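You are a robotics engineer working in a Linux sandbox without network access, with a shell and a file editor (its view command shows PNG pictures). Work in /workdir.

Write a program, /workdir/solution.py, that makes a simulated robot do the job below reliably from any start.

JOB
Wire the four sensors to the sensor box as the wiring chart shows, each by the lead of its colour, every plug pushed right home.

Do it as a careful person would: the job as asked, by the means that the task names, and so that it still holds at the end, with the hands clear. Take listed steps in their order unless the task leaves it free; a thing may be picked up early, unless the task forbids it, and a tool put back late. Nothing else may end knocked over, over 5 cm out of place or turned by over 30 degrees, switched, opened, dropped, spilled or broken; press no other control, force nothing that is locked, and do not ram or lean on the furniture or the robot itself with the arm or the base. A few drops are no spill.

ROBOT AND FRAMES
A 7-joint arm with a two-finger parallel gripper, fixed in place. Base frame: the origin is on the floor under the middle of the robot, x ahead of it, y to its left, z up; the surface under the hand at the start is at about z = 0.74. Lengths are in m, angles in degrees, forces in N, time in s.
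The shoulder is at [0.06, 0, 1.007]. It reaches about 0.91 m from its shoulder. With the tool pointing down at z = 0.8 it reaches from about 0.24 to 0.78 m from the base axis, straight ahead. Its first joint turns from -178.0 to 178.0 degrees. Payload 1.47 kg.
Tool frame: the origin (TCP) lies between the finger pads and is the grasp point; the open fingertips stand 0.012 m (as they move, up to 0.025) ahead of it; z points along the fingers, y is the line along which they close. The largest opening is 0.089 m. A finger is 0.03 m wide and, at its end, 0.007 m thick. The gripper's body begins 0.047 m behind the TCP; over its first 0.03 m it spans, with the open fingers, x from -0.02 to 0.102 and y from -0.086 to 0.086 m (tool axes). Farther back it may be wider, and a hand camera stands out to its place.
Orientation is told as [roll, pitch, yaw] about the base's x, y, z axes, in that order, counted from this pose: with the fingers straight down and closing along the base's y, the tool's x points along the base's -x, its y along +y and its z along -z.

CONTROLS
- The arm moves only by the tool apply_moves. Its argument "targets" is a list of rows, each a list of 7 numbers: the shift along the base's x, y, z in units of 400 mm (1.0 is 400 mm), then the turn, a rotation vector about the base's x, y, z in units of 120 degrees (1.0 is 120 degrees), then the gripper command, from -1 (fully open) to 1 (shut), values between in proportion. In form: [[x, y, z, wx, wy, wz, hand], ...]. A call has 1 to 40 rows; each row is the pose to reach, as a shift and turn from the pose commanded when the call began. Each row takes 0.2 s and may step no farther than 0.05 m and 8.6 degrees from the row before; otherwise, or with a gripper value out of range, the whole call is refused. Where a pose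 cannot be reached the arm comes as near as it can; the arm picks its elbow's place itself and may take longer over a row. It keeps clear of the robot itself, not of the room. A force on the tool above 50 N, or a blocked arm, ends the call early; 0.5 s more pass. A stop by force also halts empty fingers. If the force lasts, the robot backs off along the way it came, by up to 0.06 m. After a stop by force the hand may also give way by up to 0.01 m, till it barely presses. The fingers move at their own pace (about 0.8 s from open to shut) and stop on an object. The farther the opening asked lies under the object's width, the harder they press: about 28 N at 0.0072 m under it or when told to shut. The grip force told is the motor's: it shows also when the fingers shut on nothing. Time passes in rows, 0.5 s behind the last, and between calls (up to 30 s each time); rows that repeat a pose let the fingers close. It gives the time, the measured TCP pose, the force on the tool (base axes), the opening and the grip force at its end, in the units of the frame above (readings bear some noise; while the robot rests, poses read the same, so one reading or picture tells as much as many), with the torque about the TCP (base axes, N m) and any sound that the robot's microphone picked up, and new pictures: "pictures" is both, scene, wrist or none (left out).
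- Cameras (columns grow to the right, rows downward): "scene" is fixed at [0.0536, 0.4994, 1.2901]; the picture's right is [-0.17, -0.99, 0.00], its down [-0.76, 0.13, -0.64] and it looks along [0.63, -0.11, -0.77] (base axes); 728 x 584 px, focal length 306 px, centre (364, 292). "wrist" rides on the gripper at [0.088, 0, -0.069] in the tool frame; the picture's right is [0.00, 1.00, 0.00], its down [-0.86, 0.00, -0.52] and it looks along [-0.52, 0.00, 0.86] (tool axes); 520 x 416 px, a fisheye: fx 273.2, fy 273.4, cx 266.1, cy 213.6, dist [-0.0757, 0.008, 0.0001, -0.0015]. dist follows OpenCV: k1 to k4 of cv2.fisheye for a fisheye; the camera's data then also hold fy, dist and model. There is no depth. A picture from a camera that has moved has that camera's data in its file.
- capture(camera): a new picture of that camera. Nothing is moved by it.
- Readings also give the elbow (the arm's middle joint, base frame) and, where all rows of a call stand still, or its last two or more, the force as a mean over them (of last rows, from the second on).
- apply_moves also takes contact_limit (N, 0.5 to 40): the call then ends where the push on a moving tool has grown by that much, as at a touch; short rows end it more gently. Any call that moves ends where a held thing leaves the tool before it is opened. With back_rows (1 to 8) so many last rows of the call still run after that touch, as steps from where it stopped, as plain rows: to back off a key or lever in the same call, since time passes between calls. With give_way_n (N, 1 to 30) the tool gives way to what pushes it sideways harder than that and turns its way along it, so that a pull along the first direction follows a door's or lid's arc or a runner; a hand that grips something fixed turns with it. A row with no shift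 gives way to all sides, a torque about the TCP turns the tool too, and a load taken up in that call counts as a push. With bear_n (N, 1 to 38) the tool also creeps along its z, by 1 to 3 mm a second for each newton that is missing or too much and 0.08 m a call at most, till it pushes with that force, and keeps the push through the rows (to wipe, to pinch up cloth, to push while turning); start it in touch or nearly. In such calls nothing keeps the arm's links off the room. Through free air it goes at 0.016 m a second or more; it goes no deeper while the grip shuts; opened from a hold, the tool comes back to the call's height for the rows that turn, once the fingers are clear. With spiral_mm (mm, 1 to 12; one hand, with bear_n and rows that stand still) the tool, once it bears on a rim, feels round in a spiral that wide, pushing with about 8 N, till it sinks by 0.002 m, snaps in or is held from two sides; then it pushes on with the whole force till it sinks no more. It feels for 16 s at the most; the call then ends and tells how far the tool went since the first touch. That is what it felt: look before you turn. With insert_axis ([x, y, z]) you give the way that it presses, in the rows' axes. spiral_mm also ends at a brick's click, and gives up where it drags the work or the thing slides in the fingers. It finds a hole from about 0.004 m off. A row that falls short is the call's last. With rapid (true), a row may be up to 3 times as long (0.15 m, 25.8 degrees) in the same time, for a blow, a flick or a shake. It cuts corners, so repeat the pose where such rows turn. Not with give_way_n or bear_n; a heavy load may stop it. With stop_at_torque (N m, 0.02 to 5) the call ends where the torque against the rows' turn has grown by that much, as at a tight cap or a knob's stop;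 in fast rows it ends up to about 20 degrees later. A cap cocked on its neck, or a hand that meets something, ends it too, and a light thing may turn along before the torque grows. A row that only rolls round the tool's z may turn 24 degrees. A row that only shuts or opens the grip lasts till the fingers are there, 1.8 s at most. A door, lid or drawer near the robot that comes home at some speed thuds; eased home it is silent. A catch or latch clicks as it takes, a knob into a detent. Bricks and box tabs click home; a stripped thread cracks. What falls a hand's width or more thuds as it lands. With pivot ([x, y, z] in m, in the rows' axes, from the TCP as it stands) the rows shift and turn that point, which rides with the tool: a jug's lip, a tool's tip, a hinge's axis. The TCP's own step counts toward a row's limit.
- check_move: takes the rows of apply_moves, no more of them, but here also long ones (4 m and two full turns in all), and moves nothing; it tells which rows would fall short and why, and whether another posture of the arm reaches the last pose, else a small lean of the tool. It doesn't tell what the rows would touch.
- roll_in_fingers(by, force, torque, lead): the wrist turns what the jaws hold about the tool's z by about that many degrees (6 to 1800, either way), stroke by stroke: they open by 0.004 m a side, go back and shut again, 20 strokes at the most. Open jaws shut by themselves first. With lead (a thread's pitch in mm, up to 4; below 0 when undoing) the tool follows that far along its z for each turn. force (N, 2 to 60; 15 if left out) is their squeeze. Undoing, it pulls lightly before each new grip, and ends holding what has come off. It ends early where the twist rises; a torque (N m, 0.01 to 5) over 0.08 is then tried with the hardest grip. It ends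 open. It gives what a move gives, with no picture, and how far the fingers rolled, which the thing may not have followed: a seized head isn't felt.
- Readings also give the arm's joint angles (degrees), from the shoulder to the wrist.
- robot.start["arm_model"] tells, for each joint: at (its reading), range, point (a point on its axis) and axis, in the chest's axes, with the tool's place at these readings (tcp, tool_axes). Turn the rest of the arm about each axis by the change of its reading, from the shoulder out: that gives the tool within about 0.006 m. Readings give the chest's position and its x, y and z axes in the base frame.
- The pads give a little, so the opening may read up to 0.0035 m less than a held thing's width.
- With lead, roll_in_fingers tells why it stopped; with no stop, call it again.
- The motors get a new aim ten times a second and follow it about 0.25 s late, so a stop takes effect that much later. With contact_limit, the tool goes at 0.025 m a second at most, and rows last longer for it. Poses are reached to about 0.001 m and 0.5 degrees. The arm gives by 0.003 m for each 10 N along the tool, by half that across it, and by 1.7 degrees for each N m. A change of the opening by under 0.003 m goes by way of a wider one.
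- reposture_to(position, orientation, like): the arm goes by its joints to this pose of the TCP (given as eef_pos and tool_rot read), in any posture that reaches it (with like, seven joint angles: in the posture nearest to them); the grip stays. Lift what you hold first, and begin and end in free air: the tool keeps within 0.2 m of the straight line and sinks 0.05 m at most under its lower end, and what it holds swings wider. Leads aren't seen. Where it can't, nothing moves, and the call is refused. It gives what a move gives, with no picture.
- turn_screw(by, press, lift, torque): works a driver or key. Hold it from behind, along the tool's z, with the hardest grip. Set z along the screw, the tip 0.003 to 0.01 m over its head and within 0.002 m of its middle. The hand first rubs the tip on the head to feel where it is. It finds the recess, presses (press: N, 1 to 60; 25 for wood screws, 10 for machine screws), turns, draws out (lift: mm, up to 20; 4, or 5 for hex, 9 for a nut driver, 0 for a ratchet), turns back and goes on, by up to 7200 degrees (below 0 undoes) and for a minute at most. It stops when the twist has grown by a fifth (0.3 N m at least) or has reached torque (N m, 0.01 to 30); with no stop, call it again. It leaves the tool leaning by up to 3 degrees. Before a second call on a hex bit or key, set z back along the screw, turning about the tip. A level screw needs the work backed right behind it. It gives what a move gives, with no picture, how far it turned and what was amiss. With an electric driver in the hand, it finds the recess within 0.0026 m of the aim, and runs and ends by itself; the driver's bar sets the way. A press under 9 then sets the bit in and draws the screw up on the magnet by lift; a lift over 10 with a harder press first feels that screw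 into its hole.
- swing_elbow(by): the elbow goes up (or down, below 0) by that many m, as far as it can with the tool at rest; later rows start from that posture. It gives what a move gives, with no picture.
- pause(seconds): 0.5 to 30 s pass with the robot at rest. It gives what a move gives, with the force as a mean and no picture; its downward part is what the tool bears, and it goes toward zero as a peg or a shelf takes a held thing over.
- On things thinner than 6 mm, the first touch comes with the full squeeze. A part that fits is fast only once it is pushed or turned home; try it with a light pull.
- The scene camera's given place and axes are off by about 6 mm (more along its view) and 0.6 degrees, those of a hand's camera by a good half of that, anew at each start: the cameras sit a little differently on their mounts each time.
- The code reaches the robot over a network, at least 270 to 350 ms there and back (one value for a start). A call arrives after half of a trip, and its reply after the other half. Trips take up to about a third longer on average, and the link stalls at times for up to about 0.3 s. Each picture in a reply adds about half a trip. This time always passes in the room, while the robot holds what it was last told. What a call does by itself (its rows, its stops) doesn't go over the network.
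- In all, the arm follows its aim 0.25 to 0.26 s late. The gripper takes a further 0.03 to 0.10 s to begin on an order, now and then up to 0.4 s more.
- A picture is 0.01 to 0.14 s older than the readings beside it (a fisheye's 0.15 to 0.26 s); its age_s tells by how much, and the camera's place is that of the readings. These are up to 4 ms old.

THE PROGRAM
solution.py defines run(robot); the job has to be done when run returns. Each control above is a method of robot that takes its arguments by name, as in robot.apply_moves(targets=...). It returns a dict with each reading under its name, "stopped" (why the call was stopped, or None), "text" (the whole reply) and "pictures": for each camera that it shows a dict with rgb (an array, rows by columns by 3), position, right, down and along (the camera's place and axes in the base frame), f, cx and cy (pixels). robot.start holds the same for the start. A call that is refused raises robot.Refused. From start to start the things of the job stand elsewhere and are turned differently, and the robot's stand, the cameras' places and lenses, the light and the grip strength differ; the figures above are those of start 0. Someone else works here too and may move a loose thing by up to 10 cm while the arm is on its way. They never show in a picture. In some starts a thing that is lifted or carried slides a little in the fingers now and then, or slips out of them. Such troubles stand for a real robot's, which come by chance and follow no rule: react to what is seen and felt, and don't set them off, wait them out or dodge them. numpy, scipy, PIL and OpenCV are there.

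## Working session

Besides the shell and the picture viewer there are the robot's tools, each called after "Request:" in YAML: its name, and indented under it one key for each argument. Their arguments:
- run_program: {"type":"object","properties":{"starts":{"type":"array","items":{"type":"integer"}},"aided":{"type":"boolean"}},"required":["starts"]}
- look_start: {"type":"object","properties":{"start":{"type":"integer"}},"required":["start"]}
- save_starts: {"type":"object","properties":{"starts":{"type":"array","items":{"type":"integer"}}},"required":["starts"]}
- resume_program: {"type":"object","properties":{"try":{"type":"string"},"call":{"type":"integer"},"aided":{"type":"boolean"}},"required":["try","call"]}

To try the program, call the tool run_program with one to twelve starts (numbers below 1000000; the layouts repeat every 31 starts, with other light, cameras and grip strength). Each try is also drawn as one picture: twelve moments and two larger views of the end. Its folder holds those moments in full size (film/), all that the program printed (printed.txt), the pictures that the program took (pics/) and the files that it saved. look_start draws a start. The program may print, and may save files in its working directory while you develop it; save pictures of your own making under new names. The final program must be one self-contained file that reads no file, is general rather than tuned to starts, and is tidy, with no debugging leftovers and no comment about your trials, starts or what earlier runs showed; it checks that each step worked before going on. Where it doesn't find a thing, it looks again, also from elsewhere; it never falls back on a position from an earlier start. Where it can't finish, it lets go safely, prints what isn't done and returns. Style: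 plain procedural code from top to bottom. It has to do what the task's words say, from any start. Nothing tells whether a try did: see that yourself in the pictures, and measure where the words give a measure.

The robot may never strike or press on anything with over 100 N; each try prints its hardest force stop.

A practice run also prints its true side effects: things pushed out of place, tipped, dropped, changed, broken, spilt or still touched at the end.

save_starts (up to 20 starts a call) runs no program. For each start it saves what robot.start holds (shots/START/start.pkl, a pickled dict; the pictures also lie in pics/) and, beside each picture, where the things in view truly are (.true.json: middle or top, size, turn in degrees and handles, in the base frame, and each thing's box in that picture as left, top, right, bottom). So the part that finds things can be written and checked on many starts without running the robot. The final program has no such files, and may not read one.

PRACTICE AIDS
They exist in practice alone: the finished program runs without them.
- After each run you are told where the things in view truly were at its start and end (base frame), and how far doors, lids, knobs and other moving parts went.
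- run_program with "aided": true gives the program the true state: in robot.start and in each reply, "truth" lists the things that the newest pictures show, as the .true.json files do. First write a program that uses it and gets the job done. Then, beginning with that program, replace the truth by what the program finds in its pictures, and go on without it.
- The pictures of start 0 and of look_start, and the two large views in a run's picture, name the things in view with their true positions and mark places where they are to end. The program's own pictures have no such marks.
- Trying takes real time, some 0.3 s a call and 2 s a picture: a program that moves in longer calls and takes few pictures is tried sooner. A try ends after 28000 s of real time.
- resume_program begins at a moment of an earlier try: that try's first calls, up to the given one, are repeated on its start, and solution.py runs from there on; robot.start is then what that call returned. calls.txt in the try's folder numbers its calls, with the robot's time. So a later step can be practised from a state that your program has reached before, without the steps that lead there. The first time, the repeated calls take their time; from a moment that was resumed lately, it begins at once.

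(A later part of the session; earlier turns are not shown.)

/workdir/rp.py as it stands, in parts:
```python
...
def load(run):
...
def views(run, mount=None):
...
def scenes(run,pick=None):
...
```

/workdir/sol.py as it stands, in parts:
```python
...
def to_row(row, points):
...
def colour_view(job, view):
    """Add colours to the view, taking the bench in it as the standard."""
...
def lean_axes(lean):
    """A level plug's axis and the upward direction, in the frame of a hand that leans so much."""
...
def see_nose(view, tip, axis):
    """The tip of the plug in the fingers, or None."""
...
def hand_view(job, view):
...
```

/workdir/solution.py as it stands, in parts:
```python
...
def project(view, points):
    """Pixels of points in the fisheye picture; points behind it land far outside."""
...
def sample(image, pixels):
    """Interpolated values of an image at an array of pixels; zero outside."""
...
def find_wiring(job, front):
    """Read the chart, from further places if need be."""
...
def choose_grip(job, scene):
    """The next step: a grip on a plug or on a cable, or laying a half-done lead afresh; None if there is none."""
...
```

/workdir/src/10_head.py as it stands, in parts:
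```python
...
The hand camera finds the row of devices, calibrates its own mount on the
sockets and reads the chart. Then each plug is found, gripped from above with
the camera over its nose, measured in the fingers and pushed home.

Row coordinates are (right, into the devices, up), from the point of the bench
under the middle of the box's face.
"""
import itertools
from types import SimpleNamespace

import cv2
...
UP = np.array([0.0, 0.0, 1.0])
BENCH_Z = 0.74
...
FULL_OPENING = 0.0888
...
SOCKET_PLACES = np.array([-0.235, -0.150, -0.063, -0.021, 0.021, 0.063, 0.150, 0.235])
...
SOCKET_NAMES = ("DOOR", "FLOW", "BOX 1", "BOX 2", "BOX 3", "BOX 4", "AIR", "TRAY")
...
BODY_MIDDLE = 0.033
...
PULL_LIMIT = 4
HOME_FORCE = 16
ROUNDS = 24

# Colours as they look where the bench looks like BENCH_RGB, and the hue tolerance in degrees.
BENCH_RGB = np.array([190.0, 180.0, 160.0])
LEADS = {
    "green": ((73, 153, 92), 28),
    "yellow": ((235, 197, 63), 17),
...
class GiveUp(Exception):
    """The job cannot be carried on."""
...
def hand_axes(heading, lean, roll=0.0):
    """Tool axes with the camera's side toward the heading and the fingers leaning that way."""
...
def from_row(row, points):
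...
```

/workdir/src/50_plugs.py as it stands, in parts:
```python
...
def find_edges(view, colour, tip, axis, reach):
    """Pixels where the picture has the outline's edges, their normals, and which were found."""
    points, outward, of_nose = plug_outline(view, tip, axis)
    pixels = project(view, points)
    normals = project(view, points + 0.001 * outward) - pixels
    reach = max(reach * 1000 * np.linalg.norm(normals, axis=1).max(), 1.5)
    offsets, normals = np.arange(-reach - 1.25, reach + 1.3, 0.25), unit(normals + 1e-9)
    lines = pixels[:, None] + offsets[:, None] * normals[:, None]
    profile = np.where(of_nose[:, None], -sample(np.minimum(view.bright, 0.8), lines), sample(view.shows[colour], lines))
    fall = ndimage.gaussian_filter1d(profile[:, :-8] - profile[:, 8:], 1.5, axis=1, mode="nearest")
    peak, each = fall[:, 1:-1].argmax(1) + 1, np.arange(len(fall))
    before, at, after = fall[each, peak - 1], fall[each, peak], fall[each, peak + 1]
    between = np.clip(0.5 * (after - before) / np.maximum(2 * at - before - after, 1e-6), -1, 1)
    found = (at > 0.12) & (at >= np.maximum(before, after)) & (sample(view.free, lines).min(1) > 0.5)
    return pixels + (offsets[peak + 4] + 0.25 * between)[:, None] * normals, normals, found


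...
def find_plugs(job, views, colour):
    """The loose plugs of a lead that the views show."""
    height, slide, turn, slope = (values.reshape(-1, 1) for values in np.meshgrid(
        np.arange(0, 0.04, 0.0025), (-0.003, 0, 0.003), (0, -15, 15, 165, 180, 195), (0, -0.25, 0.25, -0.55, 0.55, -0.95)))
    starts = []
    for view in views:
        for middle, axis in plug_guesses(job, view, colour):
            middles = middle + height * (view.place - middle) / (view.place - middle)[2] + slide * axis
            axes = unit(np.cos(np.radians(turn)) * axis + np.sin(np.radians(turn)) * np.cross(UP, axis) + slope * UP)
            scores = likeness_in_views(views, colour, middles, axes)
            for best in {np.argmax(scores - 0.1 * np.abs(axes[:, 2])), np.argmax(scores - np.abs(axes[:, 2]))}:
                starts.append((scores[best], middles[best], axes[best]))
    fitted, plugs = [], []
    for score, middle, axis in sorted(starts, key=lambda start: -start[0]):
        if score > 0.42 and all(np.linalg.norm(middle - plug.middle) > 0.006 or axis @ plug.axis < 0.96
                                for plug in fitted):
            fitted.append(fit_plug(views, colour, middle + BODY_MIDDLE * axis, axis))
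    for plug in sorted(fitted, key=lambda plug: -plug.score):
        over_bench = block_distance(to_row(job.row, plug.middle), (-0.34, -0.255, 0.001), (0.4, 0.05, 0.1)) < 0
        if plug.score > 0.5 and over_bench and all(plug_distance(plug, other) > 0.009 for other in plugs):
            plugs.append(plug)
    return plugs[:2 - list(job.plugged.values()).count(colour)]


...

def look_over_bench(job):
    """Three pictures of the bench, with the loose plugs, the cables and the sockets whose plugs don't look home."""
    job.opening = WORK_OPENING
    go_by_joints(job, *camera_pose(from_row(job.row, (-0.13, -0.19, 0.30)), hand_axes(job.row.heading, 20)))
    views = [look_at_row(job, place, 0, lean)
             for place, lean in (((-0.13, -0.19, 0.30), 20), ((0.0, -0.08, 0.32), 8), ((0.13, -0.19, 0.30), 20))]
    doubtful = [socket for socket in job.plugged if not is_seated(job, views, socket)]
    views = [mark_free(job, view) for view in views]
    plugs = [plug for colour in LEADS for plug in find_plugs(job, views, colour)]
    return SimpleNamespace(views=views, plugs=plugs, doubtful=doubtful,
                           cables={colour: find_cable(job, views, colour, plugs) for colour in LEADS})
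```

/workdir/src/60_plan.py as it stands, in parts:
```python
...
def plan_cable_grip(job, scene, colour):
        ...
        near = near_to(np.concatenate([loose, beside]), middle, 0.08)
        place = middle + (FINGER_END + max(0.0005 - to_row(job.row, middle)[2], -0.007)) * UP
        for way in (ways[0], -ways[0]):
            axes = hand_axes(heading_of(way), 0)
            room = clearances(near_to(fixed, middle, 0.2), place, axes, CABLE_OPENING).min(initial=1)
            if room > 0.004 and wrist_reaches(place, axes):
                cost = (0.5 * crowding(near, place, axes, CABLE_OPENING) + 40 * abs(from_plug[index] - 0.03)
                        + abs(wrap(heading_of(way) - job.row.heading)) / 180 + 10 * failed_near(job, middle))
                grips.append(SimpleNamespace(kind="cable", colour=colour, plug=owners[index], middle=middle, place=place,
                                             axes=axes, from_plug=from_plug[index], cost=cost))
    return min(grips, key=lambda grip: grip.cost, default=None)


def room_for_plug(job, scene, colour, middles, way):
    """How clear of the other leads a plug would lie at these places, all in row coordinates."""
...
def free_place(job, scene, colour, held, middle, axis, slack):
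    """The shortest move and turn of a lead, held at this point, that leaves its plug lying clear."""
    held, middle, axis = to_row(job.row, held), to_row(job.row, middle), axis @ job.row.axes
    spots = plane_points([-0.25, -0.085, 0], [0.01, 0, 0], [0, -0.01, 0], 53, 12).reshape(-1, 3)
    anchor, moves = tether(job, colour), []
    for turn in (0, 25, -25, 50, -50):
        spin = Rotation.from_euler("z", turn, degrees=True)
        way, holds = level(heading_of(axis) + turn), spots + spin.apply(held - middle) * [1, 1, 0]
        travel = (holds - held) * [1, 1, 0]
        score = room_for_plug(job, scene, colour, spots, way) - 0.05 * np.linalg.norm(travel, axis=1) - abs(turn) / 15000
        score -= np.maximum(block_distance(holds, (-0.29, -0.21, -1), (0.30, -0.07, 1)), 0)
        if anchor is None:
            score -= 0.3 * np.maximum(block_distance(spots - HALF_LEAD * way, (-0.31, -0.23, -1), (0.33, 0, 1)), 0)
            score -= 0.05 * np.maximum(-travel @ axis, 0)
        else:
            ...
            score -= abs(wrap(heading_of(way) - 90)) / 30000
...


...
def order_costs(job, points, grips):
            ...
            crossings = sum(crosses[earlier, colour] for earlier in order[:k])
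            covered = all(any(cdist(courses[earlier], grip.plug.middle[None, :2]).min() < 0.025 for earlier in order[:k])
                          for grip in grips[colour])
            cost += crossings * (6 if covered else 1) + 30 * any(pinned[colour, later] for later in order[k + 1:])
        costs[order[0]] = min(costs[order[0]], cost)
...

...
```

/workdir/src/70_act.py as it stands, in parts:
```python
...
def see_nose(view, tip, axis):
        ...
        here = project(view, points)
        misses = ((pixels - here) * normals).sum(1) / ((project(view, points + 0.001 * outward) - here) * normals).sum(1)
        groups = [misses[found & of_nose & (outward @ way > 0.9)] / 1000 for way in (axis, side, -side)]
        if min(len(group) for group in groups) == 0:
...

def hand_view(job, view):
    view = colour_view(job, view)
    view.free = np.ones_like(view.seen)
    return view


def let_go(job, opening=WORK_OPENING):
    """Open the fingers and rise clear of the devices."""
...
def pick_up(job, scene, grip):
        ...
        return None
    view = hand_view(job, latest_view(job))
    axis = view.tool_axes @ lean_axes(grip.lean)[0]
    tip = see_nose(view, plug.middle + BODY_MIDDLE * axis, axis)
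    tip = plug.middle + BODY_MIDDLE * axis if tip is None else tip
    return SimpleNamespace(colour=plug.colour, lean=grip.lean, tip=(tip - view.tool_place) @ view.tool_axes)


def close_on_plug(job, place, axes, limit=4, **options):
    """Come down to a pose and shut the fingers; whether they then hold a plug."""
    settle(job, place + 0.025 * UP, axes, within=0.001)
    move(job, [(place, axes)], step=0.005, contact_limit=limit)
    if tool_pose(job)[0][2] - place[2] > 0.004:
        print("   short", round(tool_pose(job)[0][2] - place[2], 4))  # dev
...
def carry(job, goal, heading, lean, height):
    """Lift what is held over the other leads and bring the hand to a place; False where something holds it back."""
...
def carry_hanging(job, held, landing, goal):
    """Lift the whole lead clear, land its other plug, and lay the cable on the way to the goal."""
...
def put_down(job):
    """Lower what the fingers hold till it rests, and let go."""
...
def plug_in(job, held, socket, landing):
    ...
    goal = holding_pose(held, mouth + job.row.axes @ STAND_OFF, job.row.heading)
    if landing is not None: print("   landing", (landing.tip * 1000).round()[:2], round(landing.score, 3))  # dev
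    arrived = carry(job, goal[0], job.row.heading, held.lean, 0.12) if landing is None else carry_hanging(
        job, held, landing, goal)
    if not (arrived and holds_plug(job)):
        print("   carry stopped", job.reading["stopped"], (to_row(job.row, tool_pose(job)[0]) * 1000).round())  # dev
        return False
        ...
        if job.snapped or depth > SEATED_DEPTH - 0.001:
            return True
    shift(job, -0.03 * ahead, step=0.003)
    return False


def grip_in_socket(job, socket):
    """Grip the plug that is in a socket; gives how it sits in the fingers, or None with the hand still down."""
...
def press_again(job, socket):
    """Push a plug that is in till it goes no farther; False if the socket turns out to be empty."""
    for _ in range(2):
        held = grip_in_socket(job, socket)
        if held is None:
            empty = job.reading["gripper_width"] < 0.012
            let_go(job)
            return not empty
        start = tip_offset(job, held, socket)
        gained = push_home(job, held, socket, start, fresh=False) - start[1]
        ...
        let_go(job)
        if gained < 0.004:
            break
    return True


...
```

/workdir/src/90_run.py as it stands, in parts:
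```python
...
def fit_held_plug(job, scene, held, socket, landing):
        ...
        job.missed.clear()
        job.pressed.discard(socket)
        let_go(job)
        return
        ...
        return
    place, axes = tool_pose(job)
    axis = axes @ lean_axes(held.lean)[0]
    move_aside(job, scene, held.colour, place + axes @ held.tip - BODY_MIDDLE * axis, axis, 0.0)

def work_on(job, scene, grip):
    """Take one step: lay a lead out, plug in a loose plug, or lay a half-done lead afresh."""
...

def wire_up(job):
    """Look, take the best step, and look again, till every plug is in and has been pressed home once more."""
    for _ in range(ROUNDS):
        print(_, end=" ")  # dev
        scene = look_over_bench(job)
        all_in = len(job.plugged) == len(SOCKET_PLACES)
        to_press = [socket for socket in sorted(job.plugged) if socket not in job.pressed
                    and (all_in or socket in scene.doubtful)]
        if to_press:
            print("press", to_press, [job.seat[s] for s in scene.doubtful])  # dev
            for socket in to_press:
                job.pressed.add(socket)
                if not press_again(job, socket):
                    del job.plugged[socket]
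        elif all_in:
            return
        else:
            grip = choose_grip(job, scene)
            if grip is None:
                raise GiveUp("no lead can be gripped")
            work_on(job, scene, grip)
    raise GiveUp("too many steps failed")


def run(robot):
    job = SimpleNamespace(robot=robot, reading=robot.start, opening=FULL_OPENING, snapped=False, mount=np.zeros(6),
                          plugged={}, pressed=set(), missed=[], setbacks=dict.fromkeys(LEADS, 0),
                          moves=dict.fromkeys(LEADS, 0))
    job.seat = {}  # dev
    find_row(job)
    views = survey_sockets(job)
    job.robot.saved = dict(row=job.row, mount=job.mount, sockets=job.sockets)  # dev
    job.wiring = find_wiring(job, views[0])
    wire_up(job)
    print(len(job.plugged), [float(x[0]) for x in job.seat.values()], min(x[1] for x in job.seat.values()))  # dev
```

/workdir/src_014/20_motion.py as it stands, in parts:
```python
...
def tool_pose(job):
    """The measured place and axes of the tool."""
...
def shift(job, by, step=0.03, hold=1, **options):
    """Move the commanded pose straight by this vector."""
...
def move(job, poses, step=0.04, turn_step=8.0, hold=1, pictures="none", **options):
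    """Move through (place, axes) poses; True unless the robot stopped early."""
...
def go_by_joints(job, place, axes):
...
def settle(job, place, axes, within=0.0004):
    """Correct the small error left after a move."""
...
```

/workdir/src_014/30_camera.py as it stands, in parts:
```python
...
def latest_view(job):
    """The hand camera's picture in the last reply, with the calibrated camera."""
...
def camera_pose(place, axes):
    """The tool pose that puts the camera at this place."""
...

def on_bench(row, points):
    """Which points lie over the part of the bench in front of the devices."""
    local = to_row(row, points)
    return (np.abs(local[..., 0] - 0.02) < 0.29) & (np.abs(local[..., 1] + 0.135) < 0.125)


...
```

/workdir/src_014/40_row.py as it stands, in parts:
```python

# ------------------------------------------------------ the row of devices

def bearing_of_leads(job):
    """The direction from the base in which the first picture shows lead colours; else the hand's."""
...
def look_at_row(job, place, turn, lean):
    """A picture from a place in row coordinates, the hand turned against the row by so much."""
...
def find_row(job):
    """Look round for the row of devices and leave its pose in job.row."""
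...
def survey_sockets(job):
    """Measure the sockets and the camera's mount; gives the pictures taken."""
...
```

View /workdir/v/a.png

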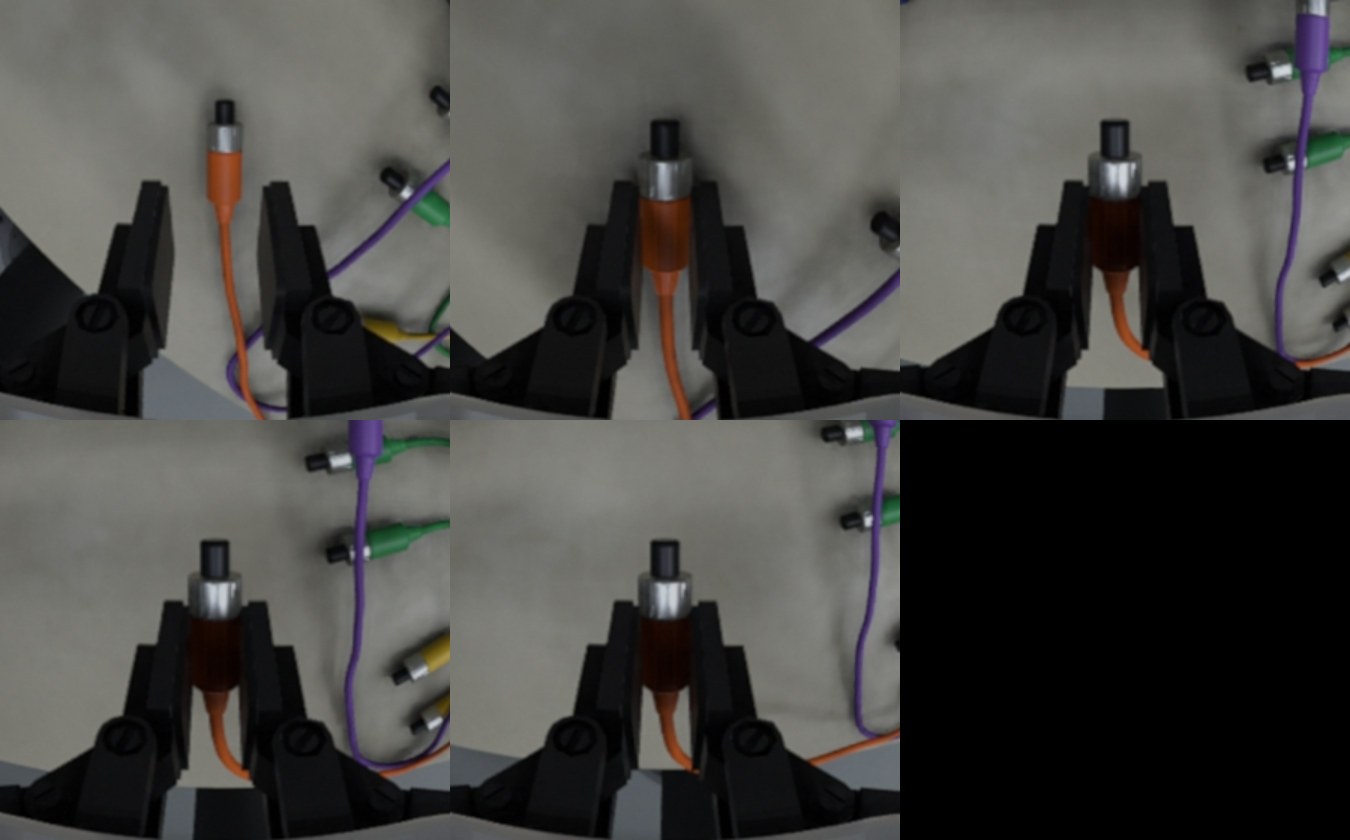

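```bash
cd /workdir && cat > t.py <<'E'
from rp import *
import glob,os
log,sv=load('015_start15'); row=sv['row']
for i in range(121,125):
    n,kw,r=log[i]; print(i,(np.array(kw['targets'])[-1,:3]*400@row.axes).round(1),len(kw['targets']),(sol.to_row(row,r['eef_pos'])*1000).round(1),r['joint angles'] if 'joint angles' in r else [k for k in r])
res=[]
for run in sorted(glob.glob('runs/015_*')):
    run=os.path.basename(run); V,sv=views(run); row=sv['row']
    job=SimpleNamespace(row=row,bench_rgb=None)
    sol.colour_view(job,V[3]); out=[]
    for v in V:
        if v.opening<0.018 and v.opening>0.012:
            v=sol.hand_view(job,v)
            lean=np.degrees(np.arcsin(v.tool_axes[2,0])); lean=20 if lean<25 else 30
            along,up=sol.lean_axes(lean)
            tip=np.array([-sol.FINGER_HALF_WIDTH,0,sol.FINGER_END])+sol.GRIP_UNDER*up+sol.GRIP_BACK*along
            t=sol.see_nose(v,v.tool_place+v.tool_axes@tip,v.tool_axes@along)
            if t is None: out.append(f'{v.call}:None')
            else:
                d=(t-v.tool_place)@v.tool_axes-tip; out.append(f'{d@along*1000:.1f}/{d[1]*1000:.1f}')
    print(run,' '.join(out))
E
python3 t.py
```

```text
121 [  0.4  -0.  -90.2] 6 [   5.9 -142.8   88.1] [36.0, 12.1, 15.7, 133.0, 26.3, 22.1, -63.9]
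122 [  2.    3.1 -34.6] 3 [   5.9 -139.    53.9] [35.4, 17.9, 16.8, 132.3, 27.8, 17.1, -66.9]
123 [ 2.  -0.7 -0.4] 2 [   8.4 -139.8   52.8] [35.0, 17.9, 17.0, 132.5, 28.0, 17.0, -67.5]
124 [ -0.5   0.1 -24.3] 6 [  11.1 -137.4   28.2] [34.1, 22.2, 17.9, 131.8, 29.0, 13.4, -69.1]
015_start10 -0.1/0.2 -0.7/0.2 -0.7/0.2 -0.9/0.1 1.2/0.1 0.5/-0.0 1.7/0.1 2.1/-0.0 0.4/0.3 0.1/0.4 0.5/-0.9 0.3/-0.0 -0.8/0.3 -1.2/0.2 -0.6/-0.0 -0.8/0.4
015_start11 -0.5/0.1 -0.3/0.1 0.3/0.3 0.1/0.3 0.3/-0.3 0.3/0.1 -1.0/0.0 -1.0/-0.0 -0.4/-0.1 -0.5/0.0 -0.1/0.0 -0.5/0.2 203:None -0.8/0.1
015_start12 -1.0/-0.2 -1.2/0.3 -0.2/0.5 -0.4/0.4 -0.8/0.6 -2.0/0.3 0.1/-0.5 0.1/-0.1 136:None -3.4/0.2 1.1/-0.3 1.0/-0.2 -1.1/0.8 -0.9/0.1
015_start13 0.7/-0.2 0.5/-0.1 -1.6/0.2 -1.8/0.1 0.5/0.8 -1.7/0.3 -0.8/-0.1 -0.0/-0.2 -0.3/-0.1 -1.0/-0.1 -1.3/0.1 -0.1/-0.4 -0.3/-0.4 -0.8/-0.3 -1.0/-0.0
015_start14 -0.4/-0.2 -0.7/0.1 3.3/0.5 1.8/0.5 0.4/0.1 0.6/-0.2 -0.9/-0.5 -1.2/-0.4 0.2/-0.1 -0.2/-0.1 -0.7/-0.0 -1.3/0.1 2.7/0.8 -0.5/-0.1 0.0/-0.4 -0.3/-0.0
015_start15 -1.4/0.1 -2.3/0.3 0.1/0.2 0.6/0.1 -0.6/0.5 -1.6/0.6 0.9/-0.0 0.6/0.2 0.6/0.2 0.7/0.2 1.2/0.3 1.3/0.5 1.7/-0.4 -0.9/-0.4 0.3/0.5 -1.6/0.5 -1.7/0.6 0.6/-0.3 0.9/0.3
015_start2 -1.4/0.1 -1.4/-0.1 -0.6/-0.6 -1.2/-0.2 -0.0/-0.2 -0.6/0.1 -0.1/-0.3 -0.7/-0.2 0.4/0.2 -0.0/-0.2 -0.5/-0.4 -0.8/-0.4 -0.5/-0.4 -1.1/-0.2
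015_start5 -1.3/-0.2 -1.6/-0.4 52:None 0.7/-0.4 0.5/-1.2 0.5/-0.3 1.8/-0.2 1.9/-0.2 0.5/-0.7 0.5/-0.7 1.2/-0.2 0.5/-0.4 0.5/-0.2 0.3/-0.2 -0.2/-0.4 -0.3/-0.4
```

```bash
cd /workdir && cp -r src src_015 && python3 - <<'E'
def edit(p,*pairs):
    s=open(p).read()
    for a,b in pairs:
        assert s.count(a)==1,(p,a)
        s=s.replace(a,b)
    open(p,'w').write(s)
edit('src/10_head.py',
('''sockets and reads the chart. Then each plug is found, gripped from above with
the camera over its nose, measured in the fingers and pushed home.
''','''sockets and reads the chart. Then each plug is found, gripped from above with
the camera over its nose, measured in the fingers and pushed home. A lead's
first plug is lifted till the lead hangs, so that its second plug can be landed
on a clear spot. At the end every plug is pressed once more and looked at.
'''),
('import itertools\n','import itertools\nfrom collections import Counter\n'),
('''HOME_FORCE = 16
ROUNDS = 24
''','''HOME_FORCE = 16

# The camera's places and leans for looking over the bench, and how they are shifted to look from elsewhere.
LOOKOUTS = (((-0.13, -0.19, 0.30), 20), ((0.0, -0.08, 0.32), 8), ((0.13, -0.19, 0.30), 20))
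ELSEWHERE = ((0, 0, 0), (-0.08, -0.03, 0.03), (0.08, -0.03, 0.03), (0, 0.03, -0.04), (0, -0.05, 0.05))
ROUNDS = 45
'''))
edit('src/20_motion.py',('    return True\n\n\n\ndef go_by','    return True\n\n\ndef go_by'))
edit('src/30_camera.py',('+ 1\n\n\n\ndef on_bench','+ 1\n\n\ndef on_bench'))
edit('src/40_row.py',('\n# ------------------------------------------------------ the row','\n\n# ------------------------------------------------------ the row'))
edit('src/50_plugs.py',
('def look_over_bench(job):','def look_over_bench(job, aside):'),
('''    go_by_joints(job, *camera_pose(from_row(job.row, (-0.13, -0.19, 0.30)), hand_axes(job.row.heading, 20)))
    views = [look_at_row(job, place, 0, lean)
             for place, lean in (((-0.13, -0.19, 0.30), 20), ((0.0, -0.08, 0.32), 8), ((0.13, -0.19, 0.30), 20))]
''','''    place, lean = LOOKOUTS[0]
    go_by_joints(job, *camera_pose(from_row(job.row, np.add(place, aside)), hand_axes(job.row.heading, lean)))
    views = [look_at_row(job, np.add(place, aside), 0, lean) for place, lean in LOOKOUTS]
'''))
edit('src/70_act.py',
('''    axis = view.tool_axes @ lean_axes(grip.lean)[0]
    tip = see_nose(view, plug.middle + BODY_MIDDLE * axis, axis)
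    tip = plug.middle + BODY_MIDDLE * axis if tip is None else tip
    return SimpleNamespace(colour=plug.colour, lean=grip.lean, tip=(tip - view.tool_place) @ view.tool_axes)
''','''    centred = (plug.middle - view.tool_place) @ view.tool_axes * [1, 0, 1]
    held = SimpleNamespace(colour=plug.colour, lean=grip.lean, tip=centred + BODY_MIDDLE * lean_axes(grip.lean)[0])
    measure_tip(view, held)
    return held
'''),
('''def hand_view(job, view):
    view = colour_view(job, view)
    view.free = np.ones_like(view.seen)
    return view
''','''def measure_tip(job, held):
    """Update the held plug's tip from the last picture; whether its nose was seen."""
    view = colour_view(job, latest_view(job))
    view.free = np.ones_like(view.seen)
    tip = see_nose(view, view.tool_place + view.tool_axes @ (held.tip * [1, 0, 1]),
                   view.tool_axes @ lean_axes(held.lean)[0])
    if tip is not None:
        held.tip = (tip - view.tool_place) @ view.tool_axes
    return tip is not None
'''),
('''    view = hand_view(job, latest_view(job))
    centred = (plug.middle - view.tool_place) @ view.tool_axes * [1, 0, 1]
''','''    place, axes = tool_pose(job)
    centred = (plug.middle - place) @ axes * [1, 0, 1]
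'''),
('    measure_tip(view, held)\n','    measure_tip(job, held)\n'),
('''    """Come down to a pose and shut the fingers; whether they then hold a plug."""
    settle(job, place + 0.025 * UP, axes, within=0.001)
    move(job, [(place, axes)], step=0.005, contact_limit=limit)
''','''    """Come down along the fingers to a pose and shut them; whether they then hold a plug."""
    settle(job, place - 0.04 * axes[:, 2], axes, within=0.0015)
    if move(job, [(place - 0.015 * axes[:, 2], axes)], step=0.005, contact_limit=limit):
        move(job, [(place, axes)], step=0.005, contact_limit=limit)
'''),
('''        view = hand_view(job, latest_view(job))
        tip = see_nose(view, view.tool_place + view.tool_axes @ held.tip, view.tool_axes @ lean_axes(held.lean)[0])
        if tip is not None:
            moved = (tip - view.tool_place) @ view.tool_axes - held.tip  # dev
            if np.linalg.norm(moved) > 0.0015 or any(aside): print("   nose", aside, (moved * 1000).round(1))  # dev
            held.tip = (tip - view.tool_place) @ view.tool_axes
            return
    print("   no nose", view.opening)  # dev
''','''        before = held.tip  # dev
        if measure_tip(job, held):
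            if np.linalg.norm(held.tip - before) > 0.003 or any(aside): print("   nose", aside, ((held.tip - before) * 1000).round(1))  # dev
            return
    print("   no nose", job.reading["gripper_width"])  # dev
'''),
('''    """Push a plug that is in till it goes no farther; False if the socket turns out to be empty."""
    for _ in range(2):
        held = grip_in_socket(job, socket)
        if held is None:
            empty = job.reading["gripper_width"] < 0.012
            let_go(job)
            return not empty
''','''    """Push a plug that is in till it goes no farther, or note that its socket is empty after all."""
    job.presses[socket] += 1
    for _ in range(3):
        held = grip_in_socket(job, socket)
        if held is None:
            if job.reading["gripper_width"] < 0.012:
                del job.plugged[socket]
            let_go(job)
            return
'''),
('''        if gained < 0.004:
            break
    return True
''','''        if gained < 0.004:
            return
'''),
('''    if landing is not None: print("   landing", (landing.tip * 1000).round()[:2], round(landing.score, 3))  # dev
    arrived = carry(job, goal[0], job.row.heading, held.lean, 0.12) if landing is None else carry_hanging(
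        job, held, landing, goal)
''','''    if landing is None:
        arrived = carry(job, goal[0], job.row.heading, held.lean, 0.12)
    else:
        arrived = carry_hanging(job, held, landing, goal)
'''),
('''print("   carry stopped", job.reading["stopped"], (to''','''print("   carry stopped", str(job.reading["stopped"])[:50], (to'''),
)
s=open('src/90_run.py').read()
s=s.replace("        job.pressed.discard(socket)\n","")
s=s[:s.index('def wire_up')]+'''def wire_up(job):
    """Look, take the best step, and look again, till every plug is in and has been pressed home once more."""
    fruitless = 0
    for _ in range(ROUNDS):
        print(_, end=" ")  # dev
        scene = look_over_bench(job, ELSEWHERE[fruitless])
        all_in = len(job.plugged) == len(SOCKET_PLACES)
        to_press = [socket for socket in sorted(job.plugged)
                    if job.presses[socket] < all_in + (socket in scene.doubtful)]
        if to_press:
            print("press", to_press, [job.seat[s] for s in scene.doubtful])  # dev
            for socket in to_press:
                press_again(job, socket)
            continue
        if all_in:
            for socket in scene.doubtful:
                print(f"The plug in {SOCKET_NAMES[socket]} was pressed, but could not be seen to be right home.")
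            return
        grip = choose_grip(job, scene)
        if grip is not None:
            fruitless = 0
            job.presses.clear()
            work_on(job, scene, grip)
        elif fruitless + 1 < len(ELSEWHERE):
            print("nothing to grip")  # dev
            fruitless += 1
            job.missed.clear()
        else:
            raise GiveUp("no loose lead was found where it can be gripped")
    raise GiveUp("too many steps failed")


def withdraw(job):
    """Put down what the fingers may hold, and rise clear."""
    try:
        if job.opening == 0:
            put_down(job)
        shift(job, max(BENCH_Z + 0.22 - tool_pose(job)[0][2], 0) * UP)
    except job.robot.Refused as refusal:
        print(f"The hand could not be withdrawn: {refusal}")


def run(robot):
    job = SimpleNamespace(robot=robot, reading=robot.start, opening=FULL_OPENING, snapped=False, mount=np.zeros(6),
                          plugged={}, missed=[], presses=Counter(), setbacks=Counter(), moves=Counter())
    job.seat = {}  # dev
    try:
        find_row(job)
        views = survey_sockets(job)
        job.robot.saved = dict(row=job.row, mount=job.mount, sockets=job.sockets)  # dev
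        job.wiring = find_wiring(job, views[0])
        wire_up(job)
    except (GiveUp, robot.Refused) as reason:
        withdraw(job)
        sensors = [SOCKET_NAMES[socket] for socket in range(len(SOCKET_PLACES)) if socket not in job.plugged]
        print(f"Not finished: {reason}. Without a plug: {', '.join(sensors) or 'no socket'}.")
        return
    print("All four sensors are wired to the box.")
    print([float(x[0]) for x in job.seat.values()], min(x[1] for x in job.seat.values()))  # dev
'''
s=s.replace("sensors = [SOCKET_NAMES[socket] for socket in range(len(SOCKET_PLACES)) if socket not in job.plugged]","empty = [name for socket, name in enumerate(SOCKET_NAMES) if socket not in job.plugged]").replace("join(sensors)","join(empty)")
open('src/90_run.py','w').write(s)
E
./build.sh final && awk 'length>120{print FILENAME": "FNR": "length}' solution.py; python3 -m pyflakes solution.py 2>&1 | head; python3 - <<'E'
import ast,re
src=open('/workdir/solution.py').read(); t=ast.parse(src)
names=[n.name for n in t.body if isinstance(n,(ast.FunctionDef,ast.ClassDef))]
for n in t.body:
    if isinstance(n,ast.Assign):
        names+=[x.id for tt in n.targets for x in ast.walk(tt) if isinstance(x,ast.Name)]
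    if isinstance(n,(ast.Import,ast.ImportFrom)): names+=[a.asname or a.name for a in n.names]
print([n for n in names if len(re.findall(r'\b'+n+r'\b',src))<2])
E
./build.sh; cat > t2.py <<'E'
from rp import *
from collections import Counter
for run in ['015_start2','015_start5','015_start15']:
  for n,job,scene in scenes(run,[1,7,8,10,15]):
    g=sol.choose_grip(job,scene); print(run,n,len(job.plugged),g and (g.kind,g.colour))
E
python3 t2.py
```

```text
solution.py: 718: 121
solution.py: 761: 123
solution.py: 1004: 121
solution.py: 1044: 121
solution.py: 1092: 121
solution.py: 1143: 121
python3.13: No module named pyflakes
['run']
015_start2 1 1 ('plug', 'purple')
015_start2 7 7 ('plug', 'green')
015_start5 1 1 ('plug', 'yellow')
015_start5 7 3 ('plug', 'orange')
015_start5 8 4 ('plug', 'green')
015_start5 10 6 ('plug', 'purple')
015_start5 15 7 ('plug', 'purple')
015_start15 1 1 ('plug', 'purple')
015_start15 7 4 ('plug', 'yellow')
015_start15 8 5 ('plug', 'yellow')
015_start15 10 7 ('plug', 'green')
```

```bash
cd /workdir && python3 - <<'E'
def edit(p,*pairs):
    s=open(p).read()
    for a,b in pairs:
        assert s.count(a)==1,(p,a)
        s=s.replace(a,b)
    open(p,'w').write(s)
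edit('src/50_plugs.py',
('''    profile = np.where(of_nose[:, None], -sample(np.minimum(view.bright, 0.8), lines), sample(view.shows[colour], lines))
''','''    profile = np.where(of_nose[:, None], -sample(np.minimum(view.bright, 0.8), lines),
                       sample(view.shows[colour], lines))
'''),
('''        np.arange(0, 0.04, 0.0025), (-0.003, 0, 0.003), (0, -15, 15, 165, 180, 195), (0, -0.25, 0.25, -0.55, 0.55, -0.95)))
''','''        np.arange(0, 0.04, 0.0025), (-0.003, 0, 0.003), (0, -15, 15, 165, 180, 195),
        (0, -0.25, 0.25, -0.55, 0.55, -0.95)))
'''))
edit('src/60_plan.py',
('''plug=owners[index], middle=middle, place=place,
                                             axes=axes,''','''plug=owners[index], middle=middle,
                                             place=place, axes=axes,'''),
('''        score = room_for_plug(job, scene, colour, spots, way) - 0.05 * np.linalg.norm(travel, axis=1) - abs(turn) / 15000
''','''        score = room_for_plug(job, scene, colour, spots, way)
        score -= 0.05 * np.linalg.norm(travel, axis=1) + abs(turn) / 15000
'''),
('''            covered = all(any(cdist(courses[earlier], grip.plug.middle[None, :2]).min() < 0.025 for earlier in order[:k])
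                          for grip in grips[colour])
''','''            covered = all(any(cdist(courses[earlier], grip.plug.middle[None, :2]).min() < 0.025
                              for earlier in order[:k]) for grip in grips[colour])
'''))
edit('src/70_act.py',
('''        misses = ((pixels - here) * normals).sum(1) / ((project(view, points + 0.001 * outward) - here) * normals).sum(1)
''','''        pixels_per_mm = ((project(view, points + 0.001 * outward) - here) * normals).sum(1)
        misses = ((pixels - here) * normals).sum(1) / pixels_per_mm
'''))
E
./build.sh final && awk 'length>120{print FILENAME": "FNR": "length}' solution.py; ./build.sh
```

```text
(no output)
```

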